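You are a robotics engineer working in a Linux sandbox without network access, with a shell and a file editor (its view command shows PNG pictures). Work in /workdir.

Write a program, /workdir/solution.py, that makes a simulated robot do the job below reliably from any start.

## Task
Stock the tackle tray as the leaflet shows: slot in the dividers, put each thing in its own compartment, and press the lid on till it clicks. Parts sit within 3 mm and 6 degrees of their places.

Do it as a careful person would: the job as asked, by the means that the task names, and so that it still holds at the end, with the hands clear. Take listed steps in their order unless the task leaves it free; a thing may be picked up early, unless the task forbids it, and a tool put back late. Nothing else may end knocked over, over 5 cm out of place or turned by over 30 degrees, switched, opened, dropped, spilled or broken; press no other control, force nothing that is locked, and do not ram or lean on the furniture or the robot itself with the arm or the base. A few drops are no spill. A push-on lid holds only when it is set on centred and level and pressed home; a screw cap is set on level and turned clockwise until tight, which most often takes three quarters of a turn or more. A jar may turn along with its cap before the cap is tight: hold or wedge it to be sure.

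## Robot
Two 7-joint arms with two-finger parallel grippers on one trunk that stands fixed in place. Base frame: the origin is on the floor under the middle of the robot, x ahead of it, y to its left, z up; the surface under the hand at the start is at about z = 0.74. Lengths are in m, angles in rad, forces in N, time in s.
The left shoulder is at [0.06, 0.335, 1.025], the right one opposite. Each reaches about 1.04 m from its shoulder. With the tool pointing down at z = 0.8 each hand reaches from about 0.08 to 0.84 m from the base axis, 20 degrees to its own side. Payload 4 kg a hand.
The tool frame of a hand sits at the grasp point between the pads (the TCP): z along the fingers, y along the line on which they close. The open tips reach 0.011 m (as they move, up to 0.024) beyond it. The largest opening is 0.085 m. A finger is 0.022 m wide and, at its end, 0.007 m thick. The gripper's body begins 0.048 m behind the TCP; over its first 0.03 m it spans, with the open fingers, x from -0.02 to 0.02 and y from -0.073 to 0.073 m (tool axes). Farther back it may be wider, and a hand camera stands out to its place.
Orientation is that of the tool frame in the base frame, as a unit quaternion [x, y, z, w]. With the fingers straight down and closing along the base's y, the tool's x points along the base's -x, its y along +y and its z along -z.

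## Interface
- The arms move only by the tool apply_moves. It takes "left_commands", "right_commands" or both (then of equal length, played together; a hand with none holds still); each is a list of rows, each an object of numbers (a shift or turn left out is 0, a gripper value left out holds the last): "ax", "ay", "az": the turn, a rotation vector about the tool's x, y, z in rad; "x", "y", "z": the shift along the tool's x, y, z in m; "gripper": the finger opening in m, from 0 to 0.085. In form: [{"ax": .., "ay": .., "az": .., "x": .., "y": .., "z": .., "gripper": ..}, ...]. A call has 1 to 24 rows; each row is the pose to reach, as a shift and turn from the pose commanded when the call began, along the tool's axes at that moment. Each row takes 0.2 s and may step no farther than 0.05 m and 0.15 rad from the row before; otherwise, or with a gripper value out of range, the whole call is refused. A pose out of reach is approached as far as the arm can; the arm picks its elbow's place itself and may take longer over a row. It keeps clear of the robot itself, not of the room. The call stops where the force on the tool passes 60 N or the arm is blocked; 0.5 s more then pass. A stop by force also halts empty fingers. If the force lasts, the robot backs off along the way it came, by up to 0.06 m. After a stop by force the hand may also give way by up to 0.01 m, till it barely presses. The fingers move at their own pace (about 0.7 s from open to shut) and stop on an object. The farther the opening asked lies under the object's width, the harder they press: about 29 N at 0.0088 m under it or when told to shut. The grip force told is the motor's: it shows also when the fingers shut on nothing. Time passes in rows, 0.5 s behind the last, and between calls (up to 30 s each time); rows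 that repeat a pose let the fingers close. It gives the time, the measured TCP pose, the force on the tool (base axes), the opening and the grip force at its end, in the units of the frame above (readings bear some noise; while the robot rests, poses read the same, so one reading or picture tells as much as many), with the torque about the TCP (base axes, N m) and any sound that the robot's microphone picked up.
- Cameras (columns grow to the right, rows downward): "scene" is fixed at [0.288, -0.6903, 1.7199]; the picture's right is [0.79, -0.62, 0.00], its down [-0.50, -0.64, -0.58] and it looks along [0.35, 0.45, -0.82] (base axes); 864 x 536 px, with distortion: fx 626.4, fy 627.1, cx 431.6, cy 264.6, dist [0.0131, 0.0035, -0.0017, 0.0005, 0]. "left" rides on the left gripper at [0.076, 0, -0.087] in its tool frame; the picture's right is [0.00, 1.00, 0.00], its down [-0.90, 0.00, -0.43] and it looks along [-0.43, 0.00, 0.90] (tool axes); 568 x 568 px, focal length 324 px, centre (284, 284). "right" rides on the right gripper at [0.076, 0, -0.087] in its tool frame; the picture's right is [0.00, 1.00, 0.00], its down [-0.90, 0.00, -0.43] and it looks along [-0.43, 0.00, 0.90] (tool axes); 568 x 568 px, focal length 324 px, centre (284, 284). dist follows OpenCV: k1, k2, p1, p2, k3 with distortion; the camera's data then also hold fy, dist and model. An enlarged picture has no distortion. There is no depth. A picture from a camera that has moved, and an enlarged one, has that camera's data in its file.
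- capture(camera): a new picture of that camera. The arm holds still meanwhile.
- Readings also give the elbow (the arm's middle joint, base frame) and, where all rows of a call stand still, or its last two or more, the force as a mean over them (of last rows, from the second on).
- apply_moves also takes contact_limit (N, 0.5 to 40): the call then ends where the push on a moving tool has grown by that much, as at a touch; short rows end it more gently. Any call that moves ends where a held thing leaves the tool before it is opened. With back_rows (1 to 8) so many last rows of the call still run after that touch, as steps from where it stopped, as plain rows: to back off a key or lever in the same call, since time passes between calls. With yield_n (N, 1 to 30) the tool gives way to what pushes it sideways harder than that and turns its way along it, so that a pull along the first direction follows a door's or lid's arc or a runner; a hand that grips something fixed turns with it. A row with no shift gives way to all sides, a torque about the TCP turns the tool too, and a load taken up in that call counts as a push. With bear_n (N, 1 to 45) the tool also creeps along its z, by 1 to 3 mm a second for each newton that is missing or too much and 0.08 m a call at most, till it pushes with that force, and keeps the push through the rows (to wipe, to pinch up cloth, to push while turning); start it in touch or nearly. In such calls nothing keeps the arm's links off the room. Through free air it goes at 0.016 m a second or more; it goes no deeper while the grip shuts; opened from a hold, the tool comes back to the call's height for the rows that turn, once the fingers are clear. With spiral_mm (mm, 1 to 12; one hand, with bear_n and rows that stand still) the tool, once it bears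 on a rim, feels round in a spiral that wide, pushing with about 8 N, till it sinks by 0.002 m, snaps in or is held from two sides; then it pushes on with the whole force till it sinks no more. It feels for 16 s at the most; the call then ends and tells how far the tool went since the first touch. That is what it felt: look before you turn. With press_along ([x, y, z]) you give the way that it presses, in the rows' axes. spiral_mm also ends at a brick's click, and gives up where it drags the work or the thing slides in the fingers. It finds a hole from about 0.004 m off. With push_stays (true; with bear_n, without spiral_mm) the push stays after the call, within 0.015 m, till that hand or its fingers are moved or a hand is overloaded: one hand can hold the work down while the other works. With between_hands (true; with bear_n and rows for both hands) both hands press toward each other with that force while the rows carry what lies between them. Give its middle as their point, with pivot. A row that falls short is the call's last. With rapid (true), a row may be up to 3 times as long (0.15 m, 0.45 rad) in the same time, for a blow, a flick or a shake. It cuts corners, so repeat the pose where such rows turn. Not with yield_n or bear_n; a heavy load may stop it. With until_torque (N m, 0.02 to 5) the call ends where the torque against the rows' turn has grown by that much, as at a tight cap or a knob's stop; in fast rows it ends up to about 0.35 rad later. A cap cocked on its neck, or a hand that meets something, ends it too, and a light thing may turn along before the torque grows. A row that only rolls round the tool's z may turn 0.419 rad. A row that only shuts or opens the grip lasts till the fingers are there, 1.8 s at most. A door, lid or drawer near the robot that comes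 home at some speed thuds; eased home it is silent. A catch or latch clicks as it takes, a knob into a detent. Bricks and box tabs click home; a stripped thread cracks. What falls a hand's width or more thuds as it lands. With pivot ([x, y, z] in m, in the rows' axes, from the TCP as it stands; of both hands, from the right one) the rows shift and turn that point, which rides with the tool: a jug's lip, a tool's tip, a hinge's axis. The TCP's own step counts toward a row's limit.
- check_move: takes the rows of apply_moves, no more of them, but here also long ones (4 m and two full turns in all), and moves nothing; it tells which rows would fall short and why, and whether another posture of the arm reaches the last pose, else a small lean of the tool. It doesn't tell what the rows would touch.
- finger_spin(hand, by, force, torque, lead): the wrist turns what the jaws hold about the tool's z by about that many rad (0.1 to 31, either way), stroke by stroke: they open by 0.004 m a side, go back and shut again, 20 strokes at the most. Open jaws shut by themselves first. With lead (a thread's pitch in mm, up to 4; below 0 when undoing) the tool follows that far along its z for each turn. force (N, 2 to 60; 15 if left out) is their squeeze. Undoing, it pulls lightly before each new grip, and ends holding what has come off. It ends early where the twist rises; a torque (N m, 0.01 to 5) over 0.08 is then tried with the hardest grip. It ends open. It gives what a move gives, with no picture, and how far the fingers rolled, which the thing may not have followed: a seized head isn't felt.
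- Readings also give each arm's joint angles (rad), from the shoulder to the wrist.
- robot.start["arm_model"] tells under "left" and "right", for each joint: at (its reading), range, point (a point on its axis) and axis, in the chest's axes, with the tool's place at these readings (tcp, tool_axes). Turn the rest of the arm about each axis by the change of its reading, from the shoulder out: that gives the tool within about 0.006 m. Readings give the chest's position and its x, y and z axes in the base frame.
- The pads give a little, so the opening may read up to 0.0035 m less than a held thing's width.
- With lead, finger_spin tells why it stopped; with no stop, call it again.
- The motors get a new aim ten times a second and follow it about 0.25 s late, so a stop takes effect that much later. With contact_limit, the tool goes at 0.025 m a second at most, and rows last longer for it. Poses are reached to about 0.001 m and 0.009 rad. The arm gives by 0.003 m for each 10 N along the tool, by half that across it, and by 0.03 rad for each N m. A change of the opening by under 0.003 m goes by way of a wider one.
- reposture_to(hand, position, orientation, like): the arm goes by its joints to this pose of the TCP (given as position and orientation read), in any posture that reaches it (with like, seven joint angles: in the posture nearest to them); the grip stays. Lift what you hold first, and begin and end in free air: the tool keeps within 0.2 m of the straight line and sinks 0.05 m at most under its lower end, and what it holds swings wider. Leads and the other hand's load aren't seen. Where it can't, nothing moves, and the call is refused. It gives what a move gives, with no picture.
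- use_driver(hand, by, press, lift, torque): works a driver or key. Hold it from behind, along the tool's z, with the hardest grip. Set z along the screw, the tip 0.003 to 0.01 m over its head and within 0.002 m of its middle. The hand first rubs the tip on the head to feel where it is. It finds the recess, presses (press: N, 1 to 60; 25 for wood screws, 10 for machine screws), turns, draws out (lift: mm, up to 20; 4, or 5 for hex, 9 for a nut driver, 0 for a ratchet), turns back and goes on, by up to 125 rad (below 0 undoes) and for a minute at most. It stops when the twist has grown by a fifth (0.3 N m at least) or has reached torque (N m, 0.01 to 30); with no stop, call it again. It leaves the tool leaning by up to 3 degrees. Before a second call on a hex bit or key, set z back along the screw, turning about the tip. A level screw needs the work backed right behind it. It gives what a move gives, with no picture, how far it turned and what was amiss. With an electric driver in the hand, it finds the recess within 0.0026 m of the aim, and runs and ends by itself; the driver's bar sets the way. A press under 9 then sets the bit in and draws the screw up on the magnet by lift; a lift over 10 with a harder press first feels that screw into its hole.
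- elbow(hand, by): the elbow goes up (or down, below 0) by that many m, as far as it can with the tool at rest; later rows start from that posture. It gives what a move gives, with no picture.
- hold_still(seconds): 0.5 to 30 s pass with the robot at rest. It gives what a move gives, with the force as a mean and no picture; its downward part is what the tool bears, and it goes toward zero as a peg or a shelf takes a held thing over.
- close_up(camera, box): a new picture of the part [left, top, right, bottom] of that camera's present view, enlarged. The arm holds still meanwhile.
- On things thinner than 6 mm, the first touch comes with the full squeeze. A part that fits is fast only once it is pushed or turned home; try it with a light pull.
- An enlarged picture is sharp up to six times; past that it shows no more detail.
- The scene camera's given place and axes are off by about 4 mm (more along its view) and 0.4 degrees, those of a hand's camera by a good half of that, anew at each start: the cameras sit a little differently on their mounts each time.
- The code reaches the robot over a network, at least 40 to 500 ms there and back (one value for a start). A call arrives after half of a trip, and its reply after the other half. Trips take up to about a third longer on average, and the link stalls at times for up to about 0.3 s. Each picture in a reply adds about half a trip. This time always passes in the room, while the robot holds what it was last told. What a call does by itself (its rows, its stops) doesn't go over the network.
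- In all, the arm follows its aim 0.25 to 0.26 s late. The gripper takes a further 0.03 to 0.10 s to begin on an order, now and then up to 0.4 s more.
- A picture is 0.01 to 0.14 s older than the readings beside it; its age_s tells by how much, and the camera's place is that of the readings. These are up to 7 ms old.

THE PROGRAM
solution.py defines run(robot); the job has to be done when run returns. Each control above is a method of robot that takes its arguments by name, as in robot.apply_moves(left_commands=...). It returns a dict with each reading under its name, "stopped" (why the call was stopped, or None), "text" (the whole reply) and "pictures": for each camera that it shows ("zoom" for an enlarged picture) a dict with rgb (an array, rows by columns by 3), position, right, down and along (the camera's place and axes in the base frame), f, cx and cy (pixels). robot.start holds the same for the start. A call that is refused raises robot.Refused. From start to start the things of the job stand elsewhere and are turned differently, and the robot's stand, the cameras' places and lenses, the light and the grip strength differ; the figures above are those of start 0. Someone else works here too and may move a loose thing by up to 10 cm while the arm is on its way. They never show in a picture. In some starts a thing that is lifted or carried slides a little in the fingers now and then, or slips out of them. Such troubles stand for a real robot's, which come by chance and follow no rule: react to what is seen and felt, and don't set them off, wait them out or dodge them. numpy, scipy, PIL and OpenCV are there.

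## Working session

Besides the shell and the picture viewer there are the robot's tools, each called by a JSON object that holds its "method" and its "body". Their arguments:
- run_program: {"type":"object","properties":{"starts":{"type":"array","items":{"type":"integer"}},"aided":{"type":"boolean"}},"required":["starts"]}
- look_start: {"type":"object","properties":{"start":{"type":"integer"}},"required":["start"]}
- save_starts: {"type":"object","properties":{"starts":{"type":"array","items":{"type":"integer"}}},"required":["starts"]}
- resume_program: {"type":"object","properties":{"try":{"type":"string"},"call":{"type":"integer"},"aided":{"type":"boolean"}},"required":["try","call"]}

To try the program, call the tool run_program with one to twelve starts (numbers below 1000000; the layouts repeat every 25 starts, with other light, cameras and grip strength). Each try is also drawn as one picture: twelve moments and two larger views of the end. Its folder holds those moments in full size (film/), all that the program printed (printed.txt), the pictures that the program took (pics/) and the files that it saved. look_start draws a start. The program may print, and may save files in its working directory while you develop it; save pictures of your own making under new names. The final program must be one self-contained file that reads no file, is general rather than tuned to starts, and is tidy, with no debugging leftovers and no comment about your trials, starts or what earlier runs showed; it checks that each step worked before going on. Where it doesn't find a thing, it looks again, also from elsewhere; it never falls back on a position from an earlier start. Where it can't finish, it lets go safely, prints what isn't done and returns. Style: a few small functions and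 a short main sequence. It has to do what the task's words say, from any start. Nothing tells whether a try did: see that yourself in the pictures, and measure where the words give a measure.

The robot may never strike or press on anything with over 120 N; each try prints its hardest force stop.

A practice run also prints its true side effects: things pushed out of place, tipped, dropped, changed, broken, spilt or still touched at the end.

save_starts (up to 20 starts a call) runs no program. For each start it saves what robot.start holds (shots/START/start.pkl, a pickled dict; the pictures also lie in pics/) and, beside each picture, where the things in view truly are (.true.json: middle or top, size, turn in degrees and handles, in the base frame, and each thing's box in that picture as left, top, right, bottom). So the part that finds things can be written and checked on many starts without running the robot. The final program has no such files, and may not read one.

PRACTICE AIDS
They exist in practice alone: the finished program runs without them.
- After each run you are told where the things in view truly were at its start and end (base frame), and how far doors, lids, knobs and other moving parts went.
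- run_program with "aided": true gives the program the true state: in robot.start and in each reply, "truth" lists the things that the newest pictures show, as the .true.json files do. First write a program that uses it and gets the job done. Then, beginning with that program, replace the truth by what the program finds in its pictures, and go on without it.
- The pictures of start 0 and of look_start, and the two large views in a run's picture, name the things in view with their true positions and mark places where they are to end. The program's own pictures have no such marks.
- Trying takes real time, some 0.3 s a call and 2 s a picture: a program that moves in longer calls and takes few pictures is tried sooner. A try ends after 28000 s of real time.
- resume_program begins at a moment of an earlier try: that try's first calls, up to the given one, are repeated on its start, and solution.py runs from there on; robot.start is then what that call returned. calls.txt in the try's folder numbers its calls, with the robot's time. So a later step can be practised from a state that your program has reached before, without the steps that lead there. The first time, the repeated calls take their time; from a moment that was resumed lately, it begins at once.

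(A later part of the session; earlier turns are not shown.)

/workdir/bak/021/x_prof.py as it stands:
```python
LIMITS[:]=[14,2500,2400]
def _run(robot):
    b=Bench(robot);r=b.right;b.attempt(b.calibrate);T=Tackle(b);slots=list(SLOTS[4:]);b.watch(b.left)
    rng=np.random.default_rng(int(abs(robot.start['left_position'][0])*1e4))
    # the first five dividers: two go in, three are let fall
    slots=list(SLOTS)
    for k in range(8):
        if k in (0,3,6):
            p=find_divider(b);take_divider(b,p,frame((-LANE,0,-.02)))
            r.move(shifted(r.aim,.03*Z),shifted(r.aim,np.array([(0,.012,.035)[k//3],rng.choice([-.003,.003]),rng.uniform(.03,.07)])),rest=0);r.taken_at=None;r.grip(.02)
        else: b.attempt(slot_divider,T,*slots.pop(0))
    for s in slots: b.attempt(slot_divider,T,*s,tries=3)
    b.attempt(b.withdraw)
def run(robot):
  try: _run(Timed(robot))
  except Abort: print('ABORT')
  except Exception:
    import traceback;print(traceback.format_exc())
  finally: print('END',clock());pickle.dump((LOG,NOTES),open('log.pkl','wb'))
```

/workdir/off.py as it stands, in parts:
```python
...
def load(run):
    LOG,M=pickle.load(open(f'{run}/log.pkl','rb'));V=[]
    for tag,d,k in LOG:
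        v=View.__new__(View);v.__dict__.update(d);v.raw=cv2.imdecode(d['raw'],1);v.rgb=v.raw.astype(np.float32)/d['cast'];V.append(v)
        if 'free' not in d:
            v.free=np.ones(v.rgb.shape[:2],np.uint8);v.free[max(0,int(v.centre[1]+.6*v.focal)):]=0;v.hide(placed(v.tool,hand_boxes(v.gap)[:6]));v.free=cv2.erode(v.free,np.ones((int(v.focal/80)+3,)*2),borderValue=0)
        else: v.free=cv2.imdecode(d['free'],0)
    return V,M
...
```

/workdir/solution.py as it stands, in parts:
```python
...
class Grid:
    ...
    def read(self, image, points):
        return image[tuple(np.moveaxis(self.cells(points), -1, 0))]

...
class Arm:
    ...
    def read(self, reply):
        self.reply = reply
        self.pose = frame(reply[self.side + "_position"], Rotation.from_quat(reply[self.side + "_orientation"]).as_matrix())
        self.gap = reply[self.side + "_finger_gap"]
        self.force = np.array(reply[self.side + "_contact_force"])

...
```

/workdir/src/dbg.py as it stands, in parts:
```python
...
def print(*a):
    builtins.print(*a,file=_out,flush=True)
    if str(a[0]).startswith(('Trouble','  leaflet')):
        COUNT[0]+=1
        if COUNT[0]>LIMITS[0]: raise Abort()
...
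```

{"method": "run_program", "body": {"starts": [104,129,111,112,100,101,103,105,106,108,116,119]}}

```text
start 104: the program crashed; ended at 0 s after 0 calls; force stops 0; side effects: none; picture: runs/024_start104/film.png
truly, at the start (base frame, m): divider middle [0.57, -0.104, 0.767], turned 0.0 degrees; divider middle [0.57, -0.14, 0.767], turned 0.0 degrees; divider middle [0.57, -0.176, 0.767], turned 0.0 degrees; divider middle [0.57, -0.212, 0.767], turned 0.0 degrees; divider middle [0.57, -0.248, 0.767], turned 0.0 degrees; divider middle [0.57, -0.284, 0.767], turned 0.0 degrees; divider middle [0.57, -0.32, 0.767], turned 0.0 degrees; divider middle [0.57, -0.356, 0.767], turned 0.0 degrees; blue minnow lure middle [0.893, 0.122, 0.747], turned 92.0 degrees; pink minnow lure middle [0.774, -0.003, 0.758], turned 93.0 degrees; red crankbait middle [0.772, 0.136, 0.759], turned 64.0 degrees; yellow crankbait middle [0.673, 0.069, 0.759], turned 103.0 degrees; green crankbait middle [0.676, 0.15, 0.759], turned 58.0 degrees; round bobber middle [0.849, 0.002, 0.766], turned 95.0 degrees; round bobber middle [0.517, 0.054, 0.766], turned -112.0 degrees; bell sinker middle [0.741, 0.196, 0.752], turned 8.0 degrees
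truly, at the end (base frame, m): divider middle [0.57, -0.104, 0.767], turned 0.0 degrees; divider middle [0.57, -0.14, 0.767], turned 0.0 degrees; divider middle [0.57, -0.176, 0.767], turned 0.0 degrees; divider middle [0.57, -0.212, 0.767], turned 0.0 degrees; divider middle [0.57, -0.248, 0.767], turned 0.0 degrees; divider middle [0.57, -0.284, 0.767], turned 0.0 degrees; divider middle [0.57, -0.32, 0.767], turned 0.0 degrees; divider middle [0.57, -0.356, 0.767], turned 0.0 degrees; blue minnow lure middle [0.893, 0.122, 0.747], turned 92.0 degrees; pink minnow lure middle [0.774, -0.003, 0.758], turned 93.0 degrees; red crankbait middle [0.772, 0.136, 0.759], turned 64.0 degrees; yellow crankbait middle [0.673, 0.069, 0.759], turned 103.0 degrees; green crankbait middle [0.676, 0.15, 0.759], turned 58.0 degrees; round bobber middle [0.849, 0.002, 0.766], turned 95.0 degrees; round bobber middle [0.517, 0.054, 0.766], turned -112.0 degrees; bell sinker middle [0.741, 0.196, 0.752], turned 8.0 degrees
Traceback (most recent call last):
  File "solution.py", line 1854, in <module>
    _full=_run
          ^^^^
NameError: name '_run' is not defined. Did you mean: 'run'?

start 129: the program crashed; ended at 0 s after 0 calls; force stops 0; side effects: none; picture: runs/024_start129/film.png
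truly, at the start (base frame, m): divider middle [0.57, -0.104, 0.767], turned 0.0 degrees; divider middle [0.57, -0.14, 0.767], turned 0.0 degrees; divider middle [0.57, -0.176, 0.767], turned 0.0 degrees; divider middle [0.57, -0.212, 0.767], turned 0.0 degrees; divider middle [0.57, -0.248, 0.767], turned 0.0 degrees; divider middle [0.57, -0.284, 0.767], turned 0.0 degrees; divider middle [0.57, -0.32, 0.767], turned 0.0 degrees; divider middle [0.57, -0.356, 0.767], turned 0.0 degrees; blue minnow lure middle [0.893, 0.122, 0.747], turned 92.0 degrees; pink minnow lure middle [0.774, -0.003, 0.758], turned 93.0 degrees; red crankbait middle [0.772, 0.136, 0.759], turned 64.0 degrees; yellow crankbait middle [0.673, 0.069, 0.759], turned 103.0 degrees; green crankbait middle [0.676, 0.15, 0.759], turned 58.0 degrees; round bobber middle [0.849, 0.002, 0.766], turned 95.0 degrees; round bobber middle [0.517, 0.054, 0.766], turned -112.0 degrees; bell sinker middle [0.741, 0.196, 0.752], turned 8.0 degrees
truly, at the end (base frame, m): divider middle [0.57, -0.104, 0.767], turned 0.0 degrees; divider middle [0.57, -0.14, 0.767], turned 0.0 degrees; divider middle [0.57, -0.176, 0.767], turned 0.0 degrees; divider middle [0.57, -0.212, 0.767], turned 0.0 degrees; divider middle [0.57, -0.248, 0.767], turned 0.0 degrees; divider middle [0.57, -0.284, 0.767], turned 0.0 degrees; divider middle [0.57, -0.32, 0.767], turned 0.0 degrees; divider middle [0.57, -0.356, 0.767], turned 0.0 degrees; blue minnow lure middle [0.893, 0.122, 0.747], turned 92.0 degrees; pink minnow lure middle [0.774, -0.003, 0.758], turned 93.0 degrees; red crankbait middle [0.772, 0.136, 0.759], turned 64.0 degrees; yellow crankbait middle [0.673, 0.069, 0.759], turned 103.0 degrees; green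 crankbait middle [0.676, 0.15, 0.759], turned 58.0 degrees; round bobber middle [0.849, 0.002, 0.766], turned 95.0 degrees; round bobber middle [0.517, 0.054, 0.766], turned -112.0 degrees; bell sinker middle [0.741, 0.196, 0.752], turned 8.0 degrees
Traceback (most recent call last):
  File "solution.py", line 1854, in <module>
    _full=_run
          ^^^^
NameError: name '_run' is not defined. Did you mean: 'run'?

start 111: the program crashed; ended at 0 s after 0 calls; force stops 0; side effects: none; picture: runs/024_start111/film.png
truly, at the start (base frame, m): divider middle [0.52, -0.004, 0.767], turned 0.0 degrees; divider middle [0.52, -0.04, 0.767], turned 0.0 degrees; divider middle [0.52, -0.076, 0.767], turned 0.0 degrees; divider middle [0.52, -0.112, 0.767], turned 0.0 degrees; divider middle [0.52, -0.148, 0.767], turned 0.0 degrees; divider middle [0.52, -0.184, 0.767], turned 0.0 degrees; divider middle [0.52, -0.22, 0.767], turned 0.0 degrees; divider middle [0.52, -0.256, 0.767], turned 0.0 degrees; blue minnow lure middle [0.831, 0.114, 0.753], turned 154.0 degrees; pink minnow lure middle [0.639, 0.293, 0.748], turned -157.0 degrees; red crankbait middle [0.502, 0.307, 0.749], turned 46.0 degrees; yellow crankbait middle [0.711, 0.169, 0.759], turned 96.0 degrees; green crankbait middle [0.519, 0.087, 0.759], turned -170.0 degrees; round bobber middle [0.447, 0.316, 0.753], turned -69.0 degrees; round bobber middle [0.438, -0.014, 0.754], turned 94.0 degrees; bell sinker middle [0.772, 0.056, 0.762], turned 81.0 degrees
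truly, at the end (base frame, m): divider middle [0.52, -0.004, 0.767], turned 0.0 degrees; divider middle [0.52, -0.04, 0.767], turned 0.0 degrees; divider middle [0.52, -0.076, 0.767], turned 0.0 degrees; divider middle [0.52, -0.112, 0.767], turned 0.0 degrees; divider middle [0.52, -0.148, 0.767], turned 0.0 degrees; divider middle [0.52, -0.184, 0.767], turned 0.0 degrees; divider middle [0.52, -0.22, 0.767], turned 0.0 degrees; divider middle [0.52, -0.256, 0.767], turned 0.0 degrees; blue minnow lure middle [0.831, 0.114, 0.753], turned 154.0 degrees; pink minnow lure middle [0.639, 0.293, 0.748], turned -157.0 degrees; red crankbait middle [0.502, 0.307, 0.749], turned 46.0 degrees; yellow crankbait middle [0.711, 0.169, 0.759], turned 96.0 degrees; green crankbait middle [0.519, 0.087, 0.759], turned -170.0 degrees; round bobber middle [0.447, 0.316, 0.753], turned -69.0 degrees; round bobber middle [0.438, -0.014, 0.754], turned 94.0 degrees; bell sinker middle [0.772, 0.056, 0.762], turned 81.0 degrees
Traceback (most recent call last):
  File "solution.py", line 1854, in <module>
    _full=_run
          ^^^^
NameError: name '_run' is not defined. Did you mean: 'run'?

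start 112: the program crashed; ended at 0 s after 0 calls; force stops 0; side effects: none; picture: runs/024_start112/film.png
truly, at the start (base frame, m): divider middle [0.47, -0.004, 0.767], turned 0.0 degrees; divider middle [0.47, -0.04, 0.767], turned 0.0 degrees; divider middle [0.47, -0.076, 0.767], turned 0.0 degrees; divider middle [0.47, -0.112, 0.767], turned 0.0 degrees; divider middle [0.47, -0.148, 0.767], turned 0.0 degrees; divider middle [0.47, -0.184, 0.767], turned 0.0 degrees; divider middle [0.47, -0.22, 0.767], turned 0.0 degrees; divider middle [0.47, -0.256, 0.767], turned 0.0 degrees; blue minnow lure middle [0.72, 0.148, 0.758], turned -90.0 degrees; pink minnow lure middle [0.783, 0.227, 0.748], turned -67.0 degrees; red crankbait middle [0.81, 0.134, 0.749], turned -175.0 degrees; yellow crankbait middle [0.659, 0.107, 0.759], turned 111.0 degrees; green crankbait middle [0.427, 0.283, 0.749], turned -7.0 degrees; round bobber middle [0.584, 0.135, 0.766], turned -29.0 degrees; round bobber middle [0.63, 0.263, 0.766], turned 155.0 degrees; bell sinker middle [0.497, 0.317, 0.752], turned 101.0 degrees
truly, at the end (base frame, m): divider middle [0.47, -0.004, 0.767], turned 0.0 degrees; divider middle [0.47, -0.04, 0.767], turned 0.0 degrees; divider middle [0.47, -0.076, 0.767], turned 0.0 degrees; divider middle [0.47, -0.112, 0.767], turned 0.0 degrees; divider middle [0.47, -0.148, 0.767], turned 0.0 degrees; divider middle [0.47, -0.184, 0.767], turned 0.0 degrees; divider middle [0.47, -0.22, 0.767], turned 0.0 degrees; divider middle [0.47, -0.256, 0.767], turned 0.0 degrees; blue minnow lure middle [0.72, 0.148, 0.758], turned -90.0 degrees; pink minnow lure middle [0.783, 0.227, 0.748], turned -67.0 degrees; red crankbait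 middle [0.81, 0.134, 0.749], turned -175.0 degrees; yellow crankbait middle [0.659, 0.107, 0.759], turned 111.0 degrees; green crankbait middle [0.427, 0.283, 0.749], turned -7.0 degrees; round bobber middle [0.584, 0.135, 0.766], turned -29.0 degrees; round bobber middle [0.63, 0.263, 0.766], turned 155.0 degrees; bell sinker middle [0.497, 0.317, 0.752], turned 101.0 degrees
Traceback (most recent call last):
  File "solution.py", line 1854, in <module>
    _full=_run
          ^^^^
NameError: name '_run' is not defined. Did you mean: 'run'?

start 100: the program crashed; ended at 0 s after 0 calls; force stops 0; side effects: none; picture: runs/024_start100/film.png
truly, at the start (base frame, m): divider middle [0.52, -0.004, 0.767], turned 0.0 degrees; divider middle [0.52, -0.04, 0.767], turned 0.0 degrees; divider middle [0.52, -0.076, 0.767], turned 0.0 degrees; divider middle [0.52, -0.112, 0.767], turned 0.0 degrees; divider middle [0.52, -0.148, 0.767], turned 0.0 degrees; divider middle [0.52, -0.184, 0.767], turned 0.0 degrees; divider middle [0.52, -0.22, 0.767], turned 0.0 degrees; divider middle [0.52, -0.256, 0.767], turned 0.0 degrees; blue minnow lure middle [0.773, 0.104, 0.758], turned 105.0 degrees; pink minnow lure middle [0.587, 0.156, 0.758], turned 27.0 degrees; red crankbait middle [0.594, 0.288, 0.749], turned -25.0 degrees; yellow crankbait middle [0.487, 0.293, 0.749], turned 1.0 degrees; green crankbait middle [0.713, 0.263, 0.759], turned -68.0 degrees; round bobber middle [0.467, 0.144, 0.766], turned 32.0 degrees; round bobber middle [0.622, 0.047, 0.766], turned -171.0 degrees; bell sinker middle [0.545, 0.069, 0.762], turned 113.0 degrees
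truly, at the end (base frame, m): divider middle [0.52, -0.004, 0.767], turned 0.0 degrees; divider middle [0.52, -0.04, 0.767], turned 0.0 degrees; divider middle [0.52, -0.076, 0.767], turned 0.0 degrees; divider middle [0.52, -0.112, 0.767], turned 0.0 degrees; divider middle [0.52, -0.148, 0.767], turned 0.0 degrees; divider middle [0.52, -0.184, 0.767], turned 0.0 degrees; divider middle [0.52, -0.22, 0.767], turned 0.0 degrees; divider middle [0.52, -0.256, 0.767], turned 0.0 degrees; blue minnow lure middle [0.773, 0.104, 0.758], turned 105.0 degrees; pink minnow lure middle [0.587, 0.156, 0.758], turned 27.0 degrees; red crankbait middle [0.594, 0.288, 0.749], turned -25.0 degrees; yellow crankbait middle [0.487, 0.293, 0.749], turned 1.0 degrees; green crankbait middle [0.713, 0.263, 0.759], turned -68.0 degrees; round bobber middle [0.467, 0.144, 0.766], turned 32.0 degrees; round bobber middle [0.622, 0.047, 0.766], turned -171.0 degrees; bell sinker middle [0.545, 0.069, 0.762], turned 113.0 degrees
Traceback (most recent call last):
  File "solution.py", line 1854, in <module>
    _full=_run
          ^^^^
NameError: name '_run' is not defined. Did you mean: 'run'?

start 101: the program crashed; ended at 0 s after 0 calls; force stops 0; side effects: none; picture: runs/024_start101/film.png
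truly, at the start (base frame, m): divider middle [0.57, -0.054, 0.767], turned 0.0 degrees; divider middle [0.57, -0.09, 0.767], turned 0.0 degrees; divider middle [0.57, -0.126, 0.767], turned 0.0 degrees; divider middle [0.57, -0.162, 0.767], turned 0.0 degrees; divider middle [0.57, -0.198, 0.767], turned 0.0 degrees; divider middle [0.57, -0.234, 0.767], turned 0.0 degrees; divider middle [0.57, -0.27, 0.767], turned 0.0 degrees; divider middle [0.57, -0.306, 0.767], turned 0.0 degrees; blue minnow lure middle [0.852, 0.137, 0.758], turned 94.0 degrees; pink minnow lure middle [0.812, 0.041, 0.758], turned 157.0 degrees; red crankbait middle [0.671, 0.148, 0.759], turned 65.0 degrees; yellow crankbait middle [0.685, 0.035, 0.759], turned 0.0 degrees; green crankbait middle [0.919, 0.092, 0.749], turned 83.0 degrees; round bobber middle [0.564, 0.199, 0.766], turned -153.0 degrees; round bobber middle [0.551, 0.249, 0.756], turned 178.0 degrees; bell sinker middle [0.535, 0.004, 0.762], turned 165.0 degrees
truly, at the end (base frame, m): divider middle [0.57, -0.054, 0.767], turned 0.0 degrees; divider middle [0.57, -0.09, 0.767], turned 0.0 degrees; divider middle [0.57, -0.126, 0.767], turned 0.0 degrees; divider middle [0.57, -0.162, 0.767], turned 0.0 degrees; divider middle [0.57, -0.198, 0.767], turned 0.0 degrees; divider middle [0.57, -0.234, 0.767], turned 0.0 degrees; divider middle [0.57, -0.27, 0.767], turned 0.0 degrees; divider middle [0.57, -0.306, 0.767], turned 0.0 degrees; blue minnow lure middle [0.852, 0.137, 0.758], turned 94.0 degrees; pink minnow lure middle [0.812, 0.041, 0.758], turned 157.0 degrees; red crankbait middle [0.671, 0.148, 0.759], turned 65.0 degrees; yellow crankbait middle [0.685, 0.035, 0.759], turned 0.0 degrees; green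 crankbait middle [0.919, 0.092, 0.749], turned 83.0 degrees; round bobber middle [0.564, 0.199, 0.766], turned -153.0 degrees; round bobber middle [0.551, 0.249, 0.756], turned 178.0 degrees; bell sinker middle [0.535, 0.004, 0.762], turned 165.0 degrees
Traceback (most recent call last):
  File "solution.py", line 1854, in <module>
    _full=_run
          ^^^^
NameError: name '_run' is not defined. Did you mean: 'run'?

start 103: the program crashed; ended at 0 s after 0 calls; force stops 0; side effects: none; picture: runs/024_start103/film.png
truly, at the start (base frame, m): divider middle [0.47, -0.004, 0.767], turned 0.0 degrees; divider middle [0.47, -0.04, 0.767], turned 0.0 degrees; divider middle [0.47, -0.076, 0.767], turned 0.0 degrees; divider middle [0.47, -0.112, 0.767], turned 0.0 degrees; divider middle [0.47, -0.148, 0.767], turned 0.0 degrees; divider middle [0.47, -0.184, 0.767], turned 0.0 degrees; divider middle [0.47, -0.22, 0.767], turned 0.0 degrees; divider middle [0.47, -0.256, 0.767], turned 0.0 degrees; blue minnow lure middle [0.736, 0.14, 0.758], turned -54.0 degrees; pink minnow lure middle [0.536, 0.072, 0.758], turned 68.0 degrees; red crankbait middle [0.627, 0.291, 0.752], turned -83.0 degrees; yellow crankbait middle [0.731, 0.259, 0.759], turned -114.0 degrees; green crankbait middle [0.539, 0.311, 0.749], turned 32.0 degrees; round bobber middle [0.415, 0.232, 0.766], turned 47.0 degrees; round bobber middle [0.47, 0.231, 0.766], turned -24.0 degrees; bell sinker middle [0.663, 0.162, 0.762], turned -12.0 degrees
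truly, at the end (base frame, m): divider middle [0.47, -0.004, 0.767], turned 0.0 degrees; divider middle [0.47, -0.04, 0.767], turned 0.0 degrees; divider middle [0.47, -0.076, 0.767], turned 0.0 degrees; divider middle [0.47, -0.112, 0.767], turned 0.0 degrees; divider middle [0.47, -0.148, 0.767], turned 0.0 degrees; divider middle [0.47, -0.184, 0.767], turned 0.0 degrees; divider middle [0.47, -0.22, 0.767], turned 0.0 degrees; divider middle [0.47, -0.256, 0.767], turned 0.0 degrees; blue minnow lure middle [0.736, 0.14, 0.758], turned -54.0 degrees; pink minnow lure middle [0.536, 0.072, 0.758], turned 68.0 degrees; red crankbait middle [0.627, 0.291, 0.752], turned -83.0 degrees; yellow crankbait middle [0.731, 0.259, 0.759], turned -114.0 degrees; green crankbait middle [0.539, 0.311, 0.749], turned 32.0 degrees; round bobber middle [0.415, 0.232, 0.766], turned 47.0 degrees; round bobber middle [0.47, 0.231, 0.766], turned -24.0 degrees; bell sinker middle [0.663, 0.162, 0.762], turned -12.0 degrees
Traceback (most recent call last):
  File "solution.py", line 1854, in <module>
    _full=_run
          ^^^^
NameError: name '_run' is not defined. Did you mean: 'run'?

start 105: the program crashed; ended at 0 s after 0 calls; force stops 0; side effects: none; picture: runs/024_start105/film.png
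truly, at the start (base frame, m): divider middle [0.52, 0.046, 0.767], turned 0.0 degrees; divider middle [0.52, 0.01, 0.767], turned 0.0 degrees; divider middle [0.52, -0.026, 0.767], turned 0.0 degrees; divider middle [0.52, -0.062, 0.767], turned 0.0 degrees; divider middle [0.52, -0.098, 0.767], turned 0.0 degrees; divider middle [0.52, -0.134, 0.767], turned 0.0 degrees; divider middle [0.52, -0.17, 0.767], turned 0.0 degrees; divider middle [0.52, -0.206, 0.767], turned 0.0 degrees; blue minnow lure middle [0.763, 0.166, 0.758], turned 85.0 degrees; pink minnow lure middle [0.662, 0.181, 0.758], turned -9.0 degrees; red crankbait middle [0.723, 0.304, 0.759], turned -62.0 degrees; yellow crankbait middle [0.866, 0.186, 0.749], turned 83.0 degrees; green crankbait middle [0.631, 0.352, 0.749], turned -151.0 degrees; round bobber middle [0.713, 0.094, 0.766], turned -23.0 degrees; round bobber middle [0.462, 0.095, 0.766], turned -79.0 degrees; bell sinker middle [0.462, 0.001, 0.762], turned -178.0 degrees
truly, at the end (base frame, m): divider middle [0.52, 0.046, 0.767], turned 0.0 degrees; divider middle [0.52, 0.01, 0.767], turned 0.0 degrees; divider middle [0.52, -0.026, 0.767], turned 0.0 degrees; divider middle [0.52, -0.062, 0.767], turned 0.0 degrees; divider middle [0.52, -0.098, 0.767], turned 0.0 degrees; divider middle [0.52, -0.134, 0.767], turned 0.0 degrees; divider middle [0.52, -0.17, 0.767], turned 0.0 degrees; divider middle [0.52, -0.206, 0.767], turned 0.0 degrees; blue minnow lure middle [0.763, 0.166, 0.758], turned 85.0 degrees; pink minnow lure middle [0.662, 0.181, 0.758], turned -9.0 degrees; red crankbait middle [0.723, 0.304, 0.759], turned -62.0 degrees; yellow crankbait middle [0.866, 0.186, 0.749], turned 83.0 degrees; green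 crankbait middle [0.631, 0.352, 0.749], turned -151.0 degrees; round bobber middle [0.713, 0.094, 0.766], turned -23.0 degrees; round bobber middle [0.462, 0.095, 0.766], turned -79.0 degrees; bell sinker middle [0.462, 0.001, 0.762], turned -178.0 degrees
Traceback (most recent call last):
  File "solution.py", line 1854, in <module>
    _full=_run
          ^^^^
NameError: name '_run' is not defined. Did you mean: 'run'?

start 106: the program crashed; ended at 0 s after 0 calls; force stops 0; side effects: none; picture: runs/024_start106/film.png
truly, at the start (base frame, m): divider middle [0.47, -0.154, 0.767], turned 0.0 degrees; divider middle [0.47, -0.19, 0.767], turned 0.0 degrees; divider middle [0.47, -0.226, 0.767], turned 0.0 degrees; divider middle [0.47, -0.262, 0.767], turned 0.0 degrees; divider middle [0.47, -0.298, 0.767], turned 0.0 degrees; divider middle [0.47, -0.334, 0.767], turned 0.0 degrees; divider middle [0.47, -0.37, 0.767], turned 0.0 degrees; divider middle [0.47, -0.406, 0.767], turned 0.0 degrees; blue minnow lure middle [0.506, -0.008, 0.758], turned 17.0 degrees; pink minnow lure middle [0.747, -0.031, 0.758], turned -13.0 degrees; red crankbait middle [0.668, -0.111, 0.759], turned 0.0 degrees; yellow crankbait middle [0.681, 0.118, 0.759], turned 101.0 degrees; green crankbait middle [0.621, 0.103, 0.759], turned -119.0 degrees; round bobber middle [0.397, 0.152, 0.756], turned -65.0 degrees; round bobber middle [0.473, 0.159, 0.756], turned 1.0 degrees; bell sinker middle [0.467, 0.043, 0.762], turned 163.0 degrees
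truly, at the end (base frame, m): divider middle [0.47, -0.154, 0.767], turned 0.0 degrees; divider middle [0.47, -0.19, 0.767], turned 0.0 degrees; divider middle [0.47, -0.226, 0.767], turned 0.0 degrees; divider middle [0.47, -0.262, 0.767], turned 0.0 degrees; divider middle [0.47, -0.298, 0.767], turned 0.0 degrees; divider middle [0.47, -0.334, 0.767], turned 0.0 degrees; divider middle [0.47, -0.37, 0.767], turned 0.0 degrees; divider middle [0.47, -0.406, 0.767], turned 0.0 degrees; blue minnow lure middle [0.506, -0.008, 0.758], turned 17.0 degrees; pink minnow lure middle [0.747, -0.031, 0.758], turned -13.0 degrees; red crankbait middle [0.668, -0.111, 0.759], turned 0.0 degrees; yellow crankbait middle [0.681, 0.118, 0.759], turned 101.0 degrees; green crankbait middle [0.621, 0.103, 0.759], turned -119.0 degrees; round bobber middle [0.397, 0.152, 0.756], turned -65.0 degrees; round bobber middle [0.473, 0.159, 0.756], turned 1.0 degrees; bell sinker middle [0.467, 0.043, 0.762], turned 163.0 degrees
Traceback (most recent call last):
  File "solution.py", line 1854, in <module>
    _full=_run
          ^^^^
NameError: name '_run' is not defined. Did you mean: 'run'?

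start 108: the program crashed; ended at 0 s after 0 calls; force stops 0; side effects: none; picture: runs/024_start108/film.png
truly, at the start (base frame, m): divider middle [0.52, -0.004, 0.767], turned 0.0 degrees; divider middle [0.52, -0.04, 0.767], turned 0.0 degrees; divider middle [0.52, -0.076, 0.767], turned 0.0 degrees; divider middle [0.52, -0.112, 0.767], turned 0.0 degrees; divider middle [0.52, -0.148, 0.767], turned 0.0 degrees; divider middle [0.52, -0.184, 0.767], turned 0.0 degrees; divider middle [0.52, -0.22, 0.767], turned 0.0 degrees; divider middle [0.52, -0.256, 0.767], turned 0.0 degrees; blue minnow lure middle [0.744, 0.098, 0.758], turned 17.0 degrees; pink minnow lure middle [0.548, 0.312, 0.748], turned 27.0 degrees; red crankbait middle [0.549, 0.09, 0.759], turned 13.0 degrees; yellow crankbait middle [0.571, 0.211, 0.759], turned -28.0 degrees; green crankbait middle [0.638, 0.274, 0.758], turned -90.0 degrees; round bobber middle [0.647, 0.131, 0.766], turned 124.0 degrees; round bobber middle [0.536, 0.146, 0.766], turned 150.0 degrees; bell sinker middle [0.707, 0.253, 0.762], turned -102.0 degrees
truly, at the end (base frame, m): divider middle [0.52, -0.004, 0.767], turned 0.0 degrees; divider middle [0.52, -0.04, 0.767], turned 0.0 degrees; divider middle [0.52, -0.076, 0.767], turned 0.0 degrees; divider middle [0.52, -0.112, 0.767], turned 0.0 degrees; divider middle [0.52, -0.148, 0.767], turned 0.0 degrees; divider middle [0.52, -0.184, 0.767], turned 0.0 degrees; divider middle [0.52, -0.22, 0.767], turned 0.0 degrees; divider middle [0.52, -0.256, 0.767], turned 0.0 degrees; blue minnow lure middle [0.744, 0.098, 0.758], turned 17.0 degrees; pink minnow lure middle [0.548, 0.312, 0.748], turned 27.0 degrees; red crankbait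 middle [0.549, 0.09, 0.759], turned 13.0 degrees; yellow crankbait middle [0.571, 0.211, 0.759], turned -28.0 degrees; green crankbait middle [0.638, 0.274, 0.758], turned -90.0 degrees; round bobber middle [0.647, 0.131, 0.766], turned 124.0 degrees; round bobber middle [0.536, 0.146, 0.766], turned 150.0 degrees; bell sinker middle [0.707, 0.253, 0.762], turned -102.0 degrees
Traceback (most recent call last):
  File "solution.py", line 1854, in <module>
    _full=_run
          ^^^^
NameError: name '_run' is not defined. Did you mean: 'run'?

start 116: the program crashed; ended at 0 s after 0 calls; force stops 0; side effects: none; picture: runs/024_start116/film.png
truly, at the start (base frame, m): divider middle [0.52, -0.154, 0.767], turned 0.0 degrees; divider middle [0.52, -0.19, 0.767], turned 0.0 degrees; divider middle [0.52, -0.226, 0.767], turned 0.0 degrees; divider middle [0.52, -0.262, 0.767], turned 0.0 degrees; divider middle [0.52, -0.298, 0.767], turned 0.0 degrees; divider middle [0.52, -0.334, 0.767], turned 0.0 degrees; divider middle [0.52, -0.37, 0.767], turned 0.0 degrees; divider middle [0.52, -0.406, 0.767], turned 0.0 degrees; blue minnow lure middle [0.67, 0.09, 0.758], turned 94.0 degrees; pink minnow lure middle [0.732, -0.092, 0.758], turned -30.0 degrees; red crankbait middle [0.496, -0.061, 0.759], turned -160.0 degrees; yellow crankbait middle [0.561, 0.167, 0.749], turned -158.0 degrees; green crankbait middle [0.829, 0.0, 0.749], turned -117.0 degrees; round bobber middle [0.737, 0.137, 0.756], turned -163.0 degrees; round bobber middle [0.48, 0.142, 0.754], turned 22.0 degrees; bell sinker middle [0.604, 0.115, 0.762], turned -179.0 degrees
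truly, at the end (base frame, m): divider middle [0.52, -0.154, 0.767], turned 0.0 degrees; divider middle [0.52, -0.19, 0.767], turned 0.0 degrees; divider middle [0.52, -0.226, 0.767], turned 0.0 degrees; divider middle [0.52, -0.262, 0.767], turned 0.0 degrees; divider middle [0.52, -0.298, 0.767], turned 0.0 degrees; divider middle [0.52, -0.334, 0.767], turned 0.0 degrees; divider middle [0.52, -0.37, 0.767], turned 0.0 degrees; divider middle [0.52, -0.406, 0.767], turned 0.0 degrees; blue minnow lure middle [0.67, 0.09, 0.758], turned 94.0 degrees; pink minnow lure middle [0.732, -0.092, 0.758], turned -30.0 degrees; red crankbait middle [0.496, -0.061, 0.759], turned -160.0 degrees; yellow crankbait middle [0.561, 0.167, 0.749], turned -158.0 degrees; green crankbait middle [0.829, 0.0, 0.749], turned -117.0 degrees; round bobber middle [0.737, 0.137, 0.756], turned -163.0 degrees; round bobber middle [0.48, 0.142, 0.754], turned 22.0 degrees; bell sinker middle [0.604, 0.115, 0.762], turned -179.0 degrees
Traceback (most recent call last):
  File "solution.py", line 1854, in <module>
    _full=_run
          ^^^^
NameError: name '_run' is not defined. Did you mean: 'run'?

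start 119: the program crashed; ended at 0 s after 0 calls; force stops 0; side effects: none; picture: runs/024_start119/film.png
truly, at the start (base frame, m): divider middle [0.52, -0.054, 0.767], turned 0.0 degrees; divider middle [0.52, -0.09, 0.767], turned 0.0 degrees; divider middle [0.52, -0.126, 0.767], turned 0.0 degrees; divider middle [0.52, -0.162, 0.767], turned 0.0 degrees; divider middle [0.52, -0.198, 0.767], turned 0.0 degrees; divider middle [0.52, -0.234, 0.767], turned 0.0 degrees; divider middle [0.52, -0.27, 0.767], turned 0.0 degrees; divider middle [0.52, -0.306, 0.767], turned 0.0 degrees; blue minnow lure middle [0.697, 0.015, 0.758], turned 31.0 degrees; pink minnow lure middle [0.848, 0.157, 0.748], turned -60.0 degrees; red crankbait middle [0.584, 0.075, 0.759], turned -6.0 degrees; yellow crankbait middle [0.556, 0.252, 0.749], turned 102.0 degrees; green crankbait middle [0.672, 0.257, 0.749], turned -23.0 degrees; round bobber middle [0.783, 0.049, 0.766], turned 169.0 degrees; round bobber middle [0.78, 0.209, 0.766], turned 28.0 degrees; bell sinker middle [0.432, 0.12, 0.749], turned 120.0 degrees
truly, at the end (base frame, m): divider middle [0.52, -0.054, 0.767], turned 0.0 degrees; divider middle [0.52, -0.09, 0.767], turned 0.0 degrees; divider middle [0.52, -0.126, 0.767], turned 0.0 degrees; divider middle [0.52, -0.162, 0.767], turned 0.0 degrees; divider middle [0.52, -0.198, 0.767], turned 0.0 degrees; divider middle [0.52, -0.234, 0.767], turned 0.0 degrees; divider middle [0.52, -0.27, 0.767], turned 0.0 degrees; divider middle [0.52, -0.306, 0.767], turned 0.0 degrees; blue minnow lure middle [0.697, 0.015, 0.758], turned 31.0 degrees; pink minnow lure middle [0.848, 0.157, 0.748], turned -60.0 degrees; red crankbait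 middle [0.584, 0.075, 0.759], turned -6.0 degrees; yellow crankbait middle [0.556, 0.252, 0.749], turned 102.0 degrees; green crankbait middle [0.672, 0.257, 0.749], turned -23.0 degrees; round bobber middle [0.783, 0.049, 0.766], turned 169.0 degrees; round bobber middle [0.78, 0.209, 0.766], turned 28.0 degrees; bell sinker middle [0.432, 0.12, 0.749], turned 120.0 degrees
Traceback (most recent call last):
  File "solution.py", line 1854, in <module>
    _full=_run
          ^^^^
NameError: name '_run' is not defined. Did you mean: 'run'?
```

```bash
cd /workdir && sed -i '/^_full=_run/d' src/x_prof.py && cat > mk.sh <<'EOF'
#!/bin/bash
cd /workdir; cat src/[a-h]_*.py src/dbg.py src/x_$1.py > solution.py; mkdir -p /tmp/smoke; cd /tmp/smoke; python - <<'E'
import runpy,pickle
class R:
    start=pickle.load(open('/workdir/shots/104/start.pkl','rb'))
    class Refused(Exception): pass
    def apply_moves(s,**k): raise SystemExit('smoke ok')
runpy.run_path('/workdir/solution.py')['run'](R());print(open('out.txt').read())
E
EOF
./mk.sh prof
```

```text
smoke ok
```

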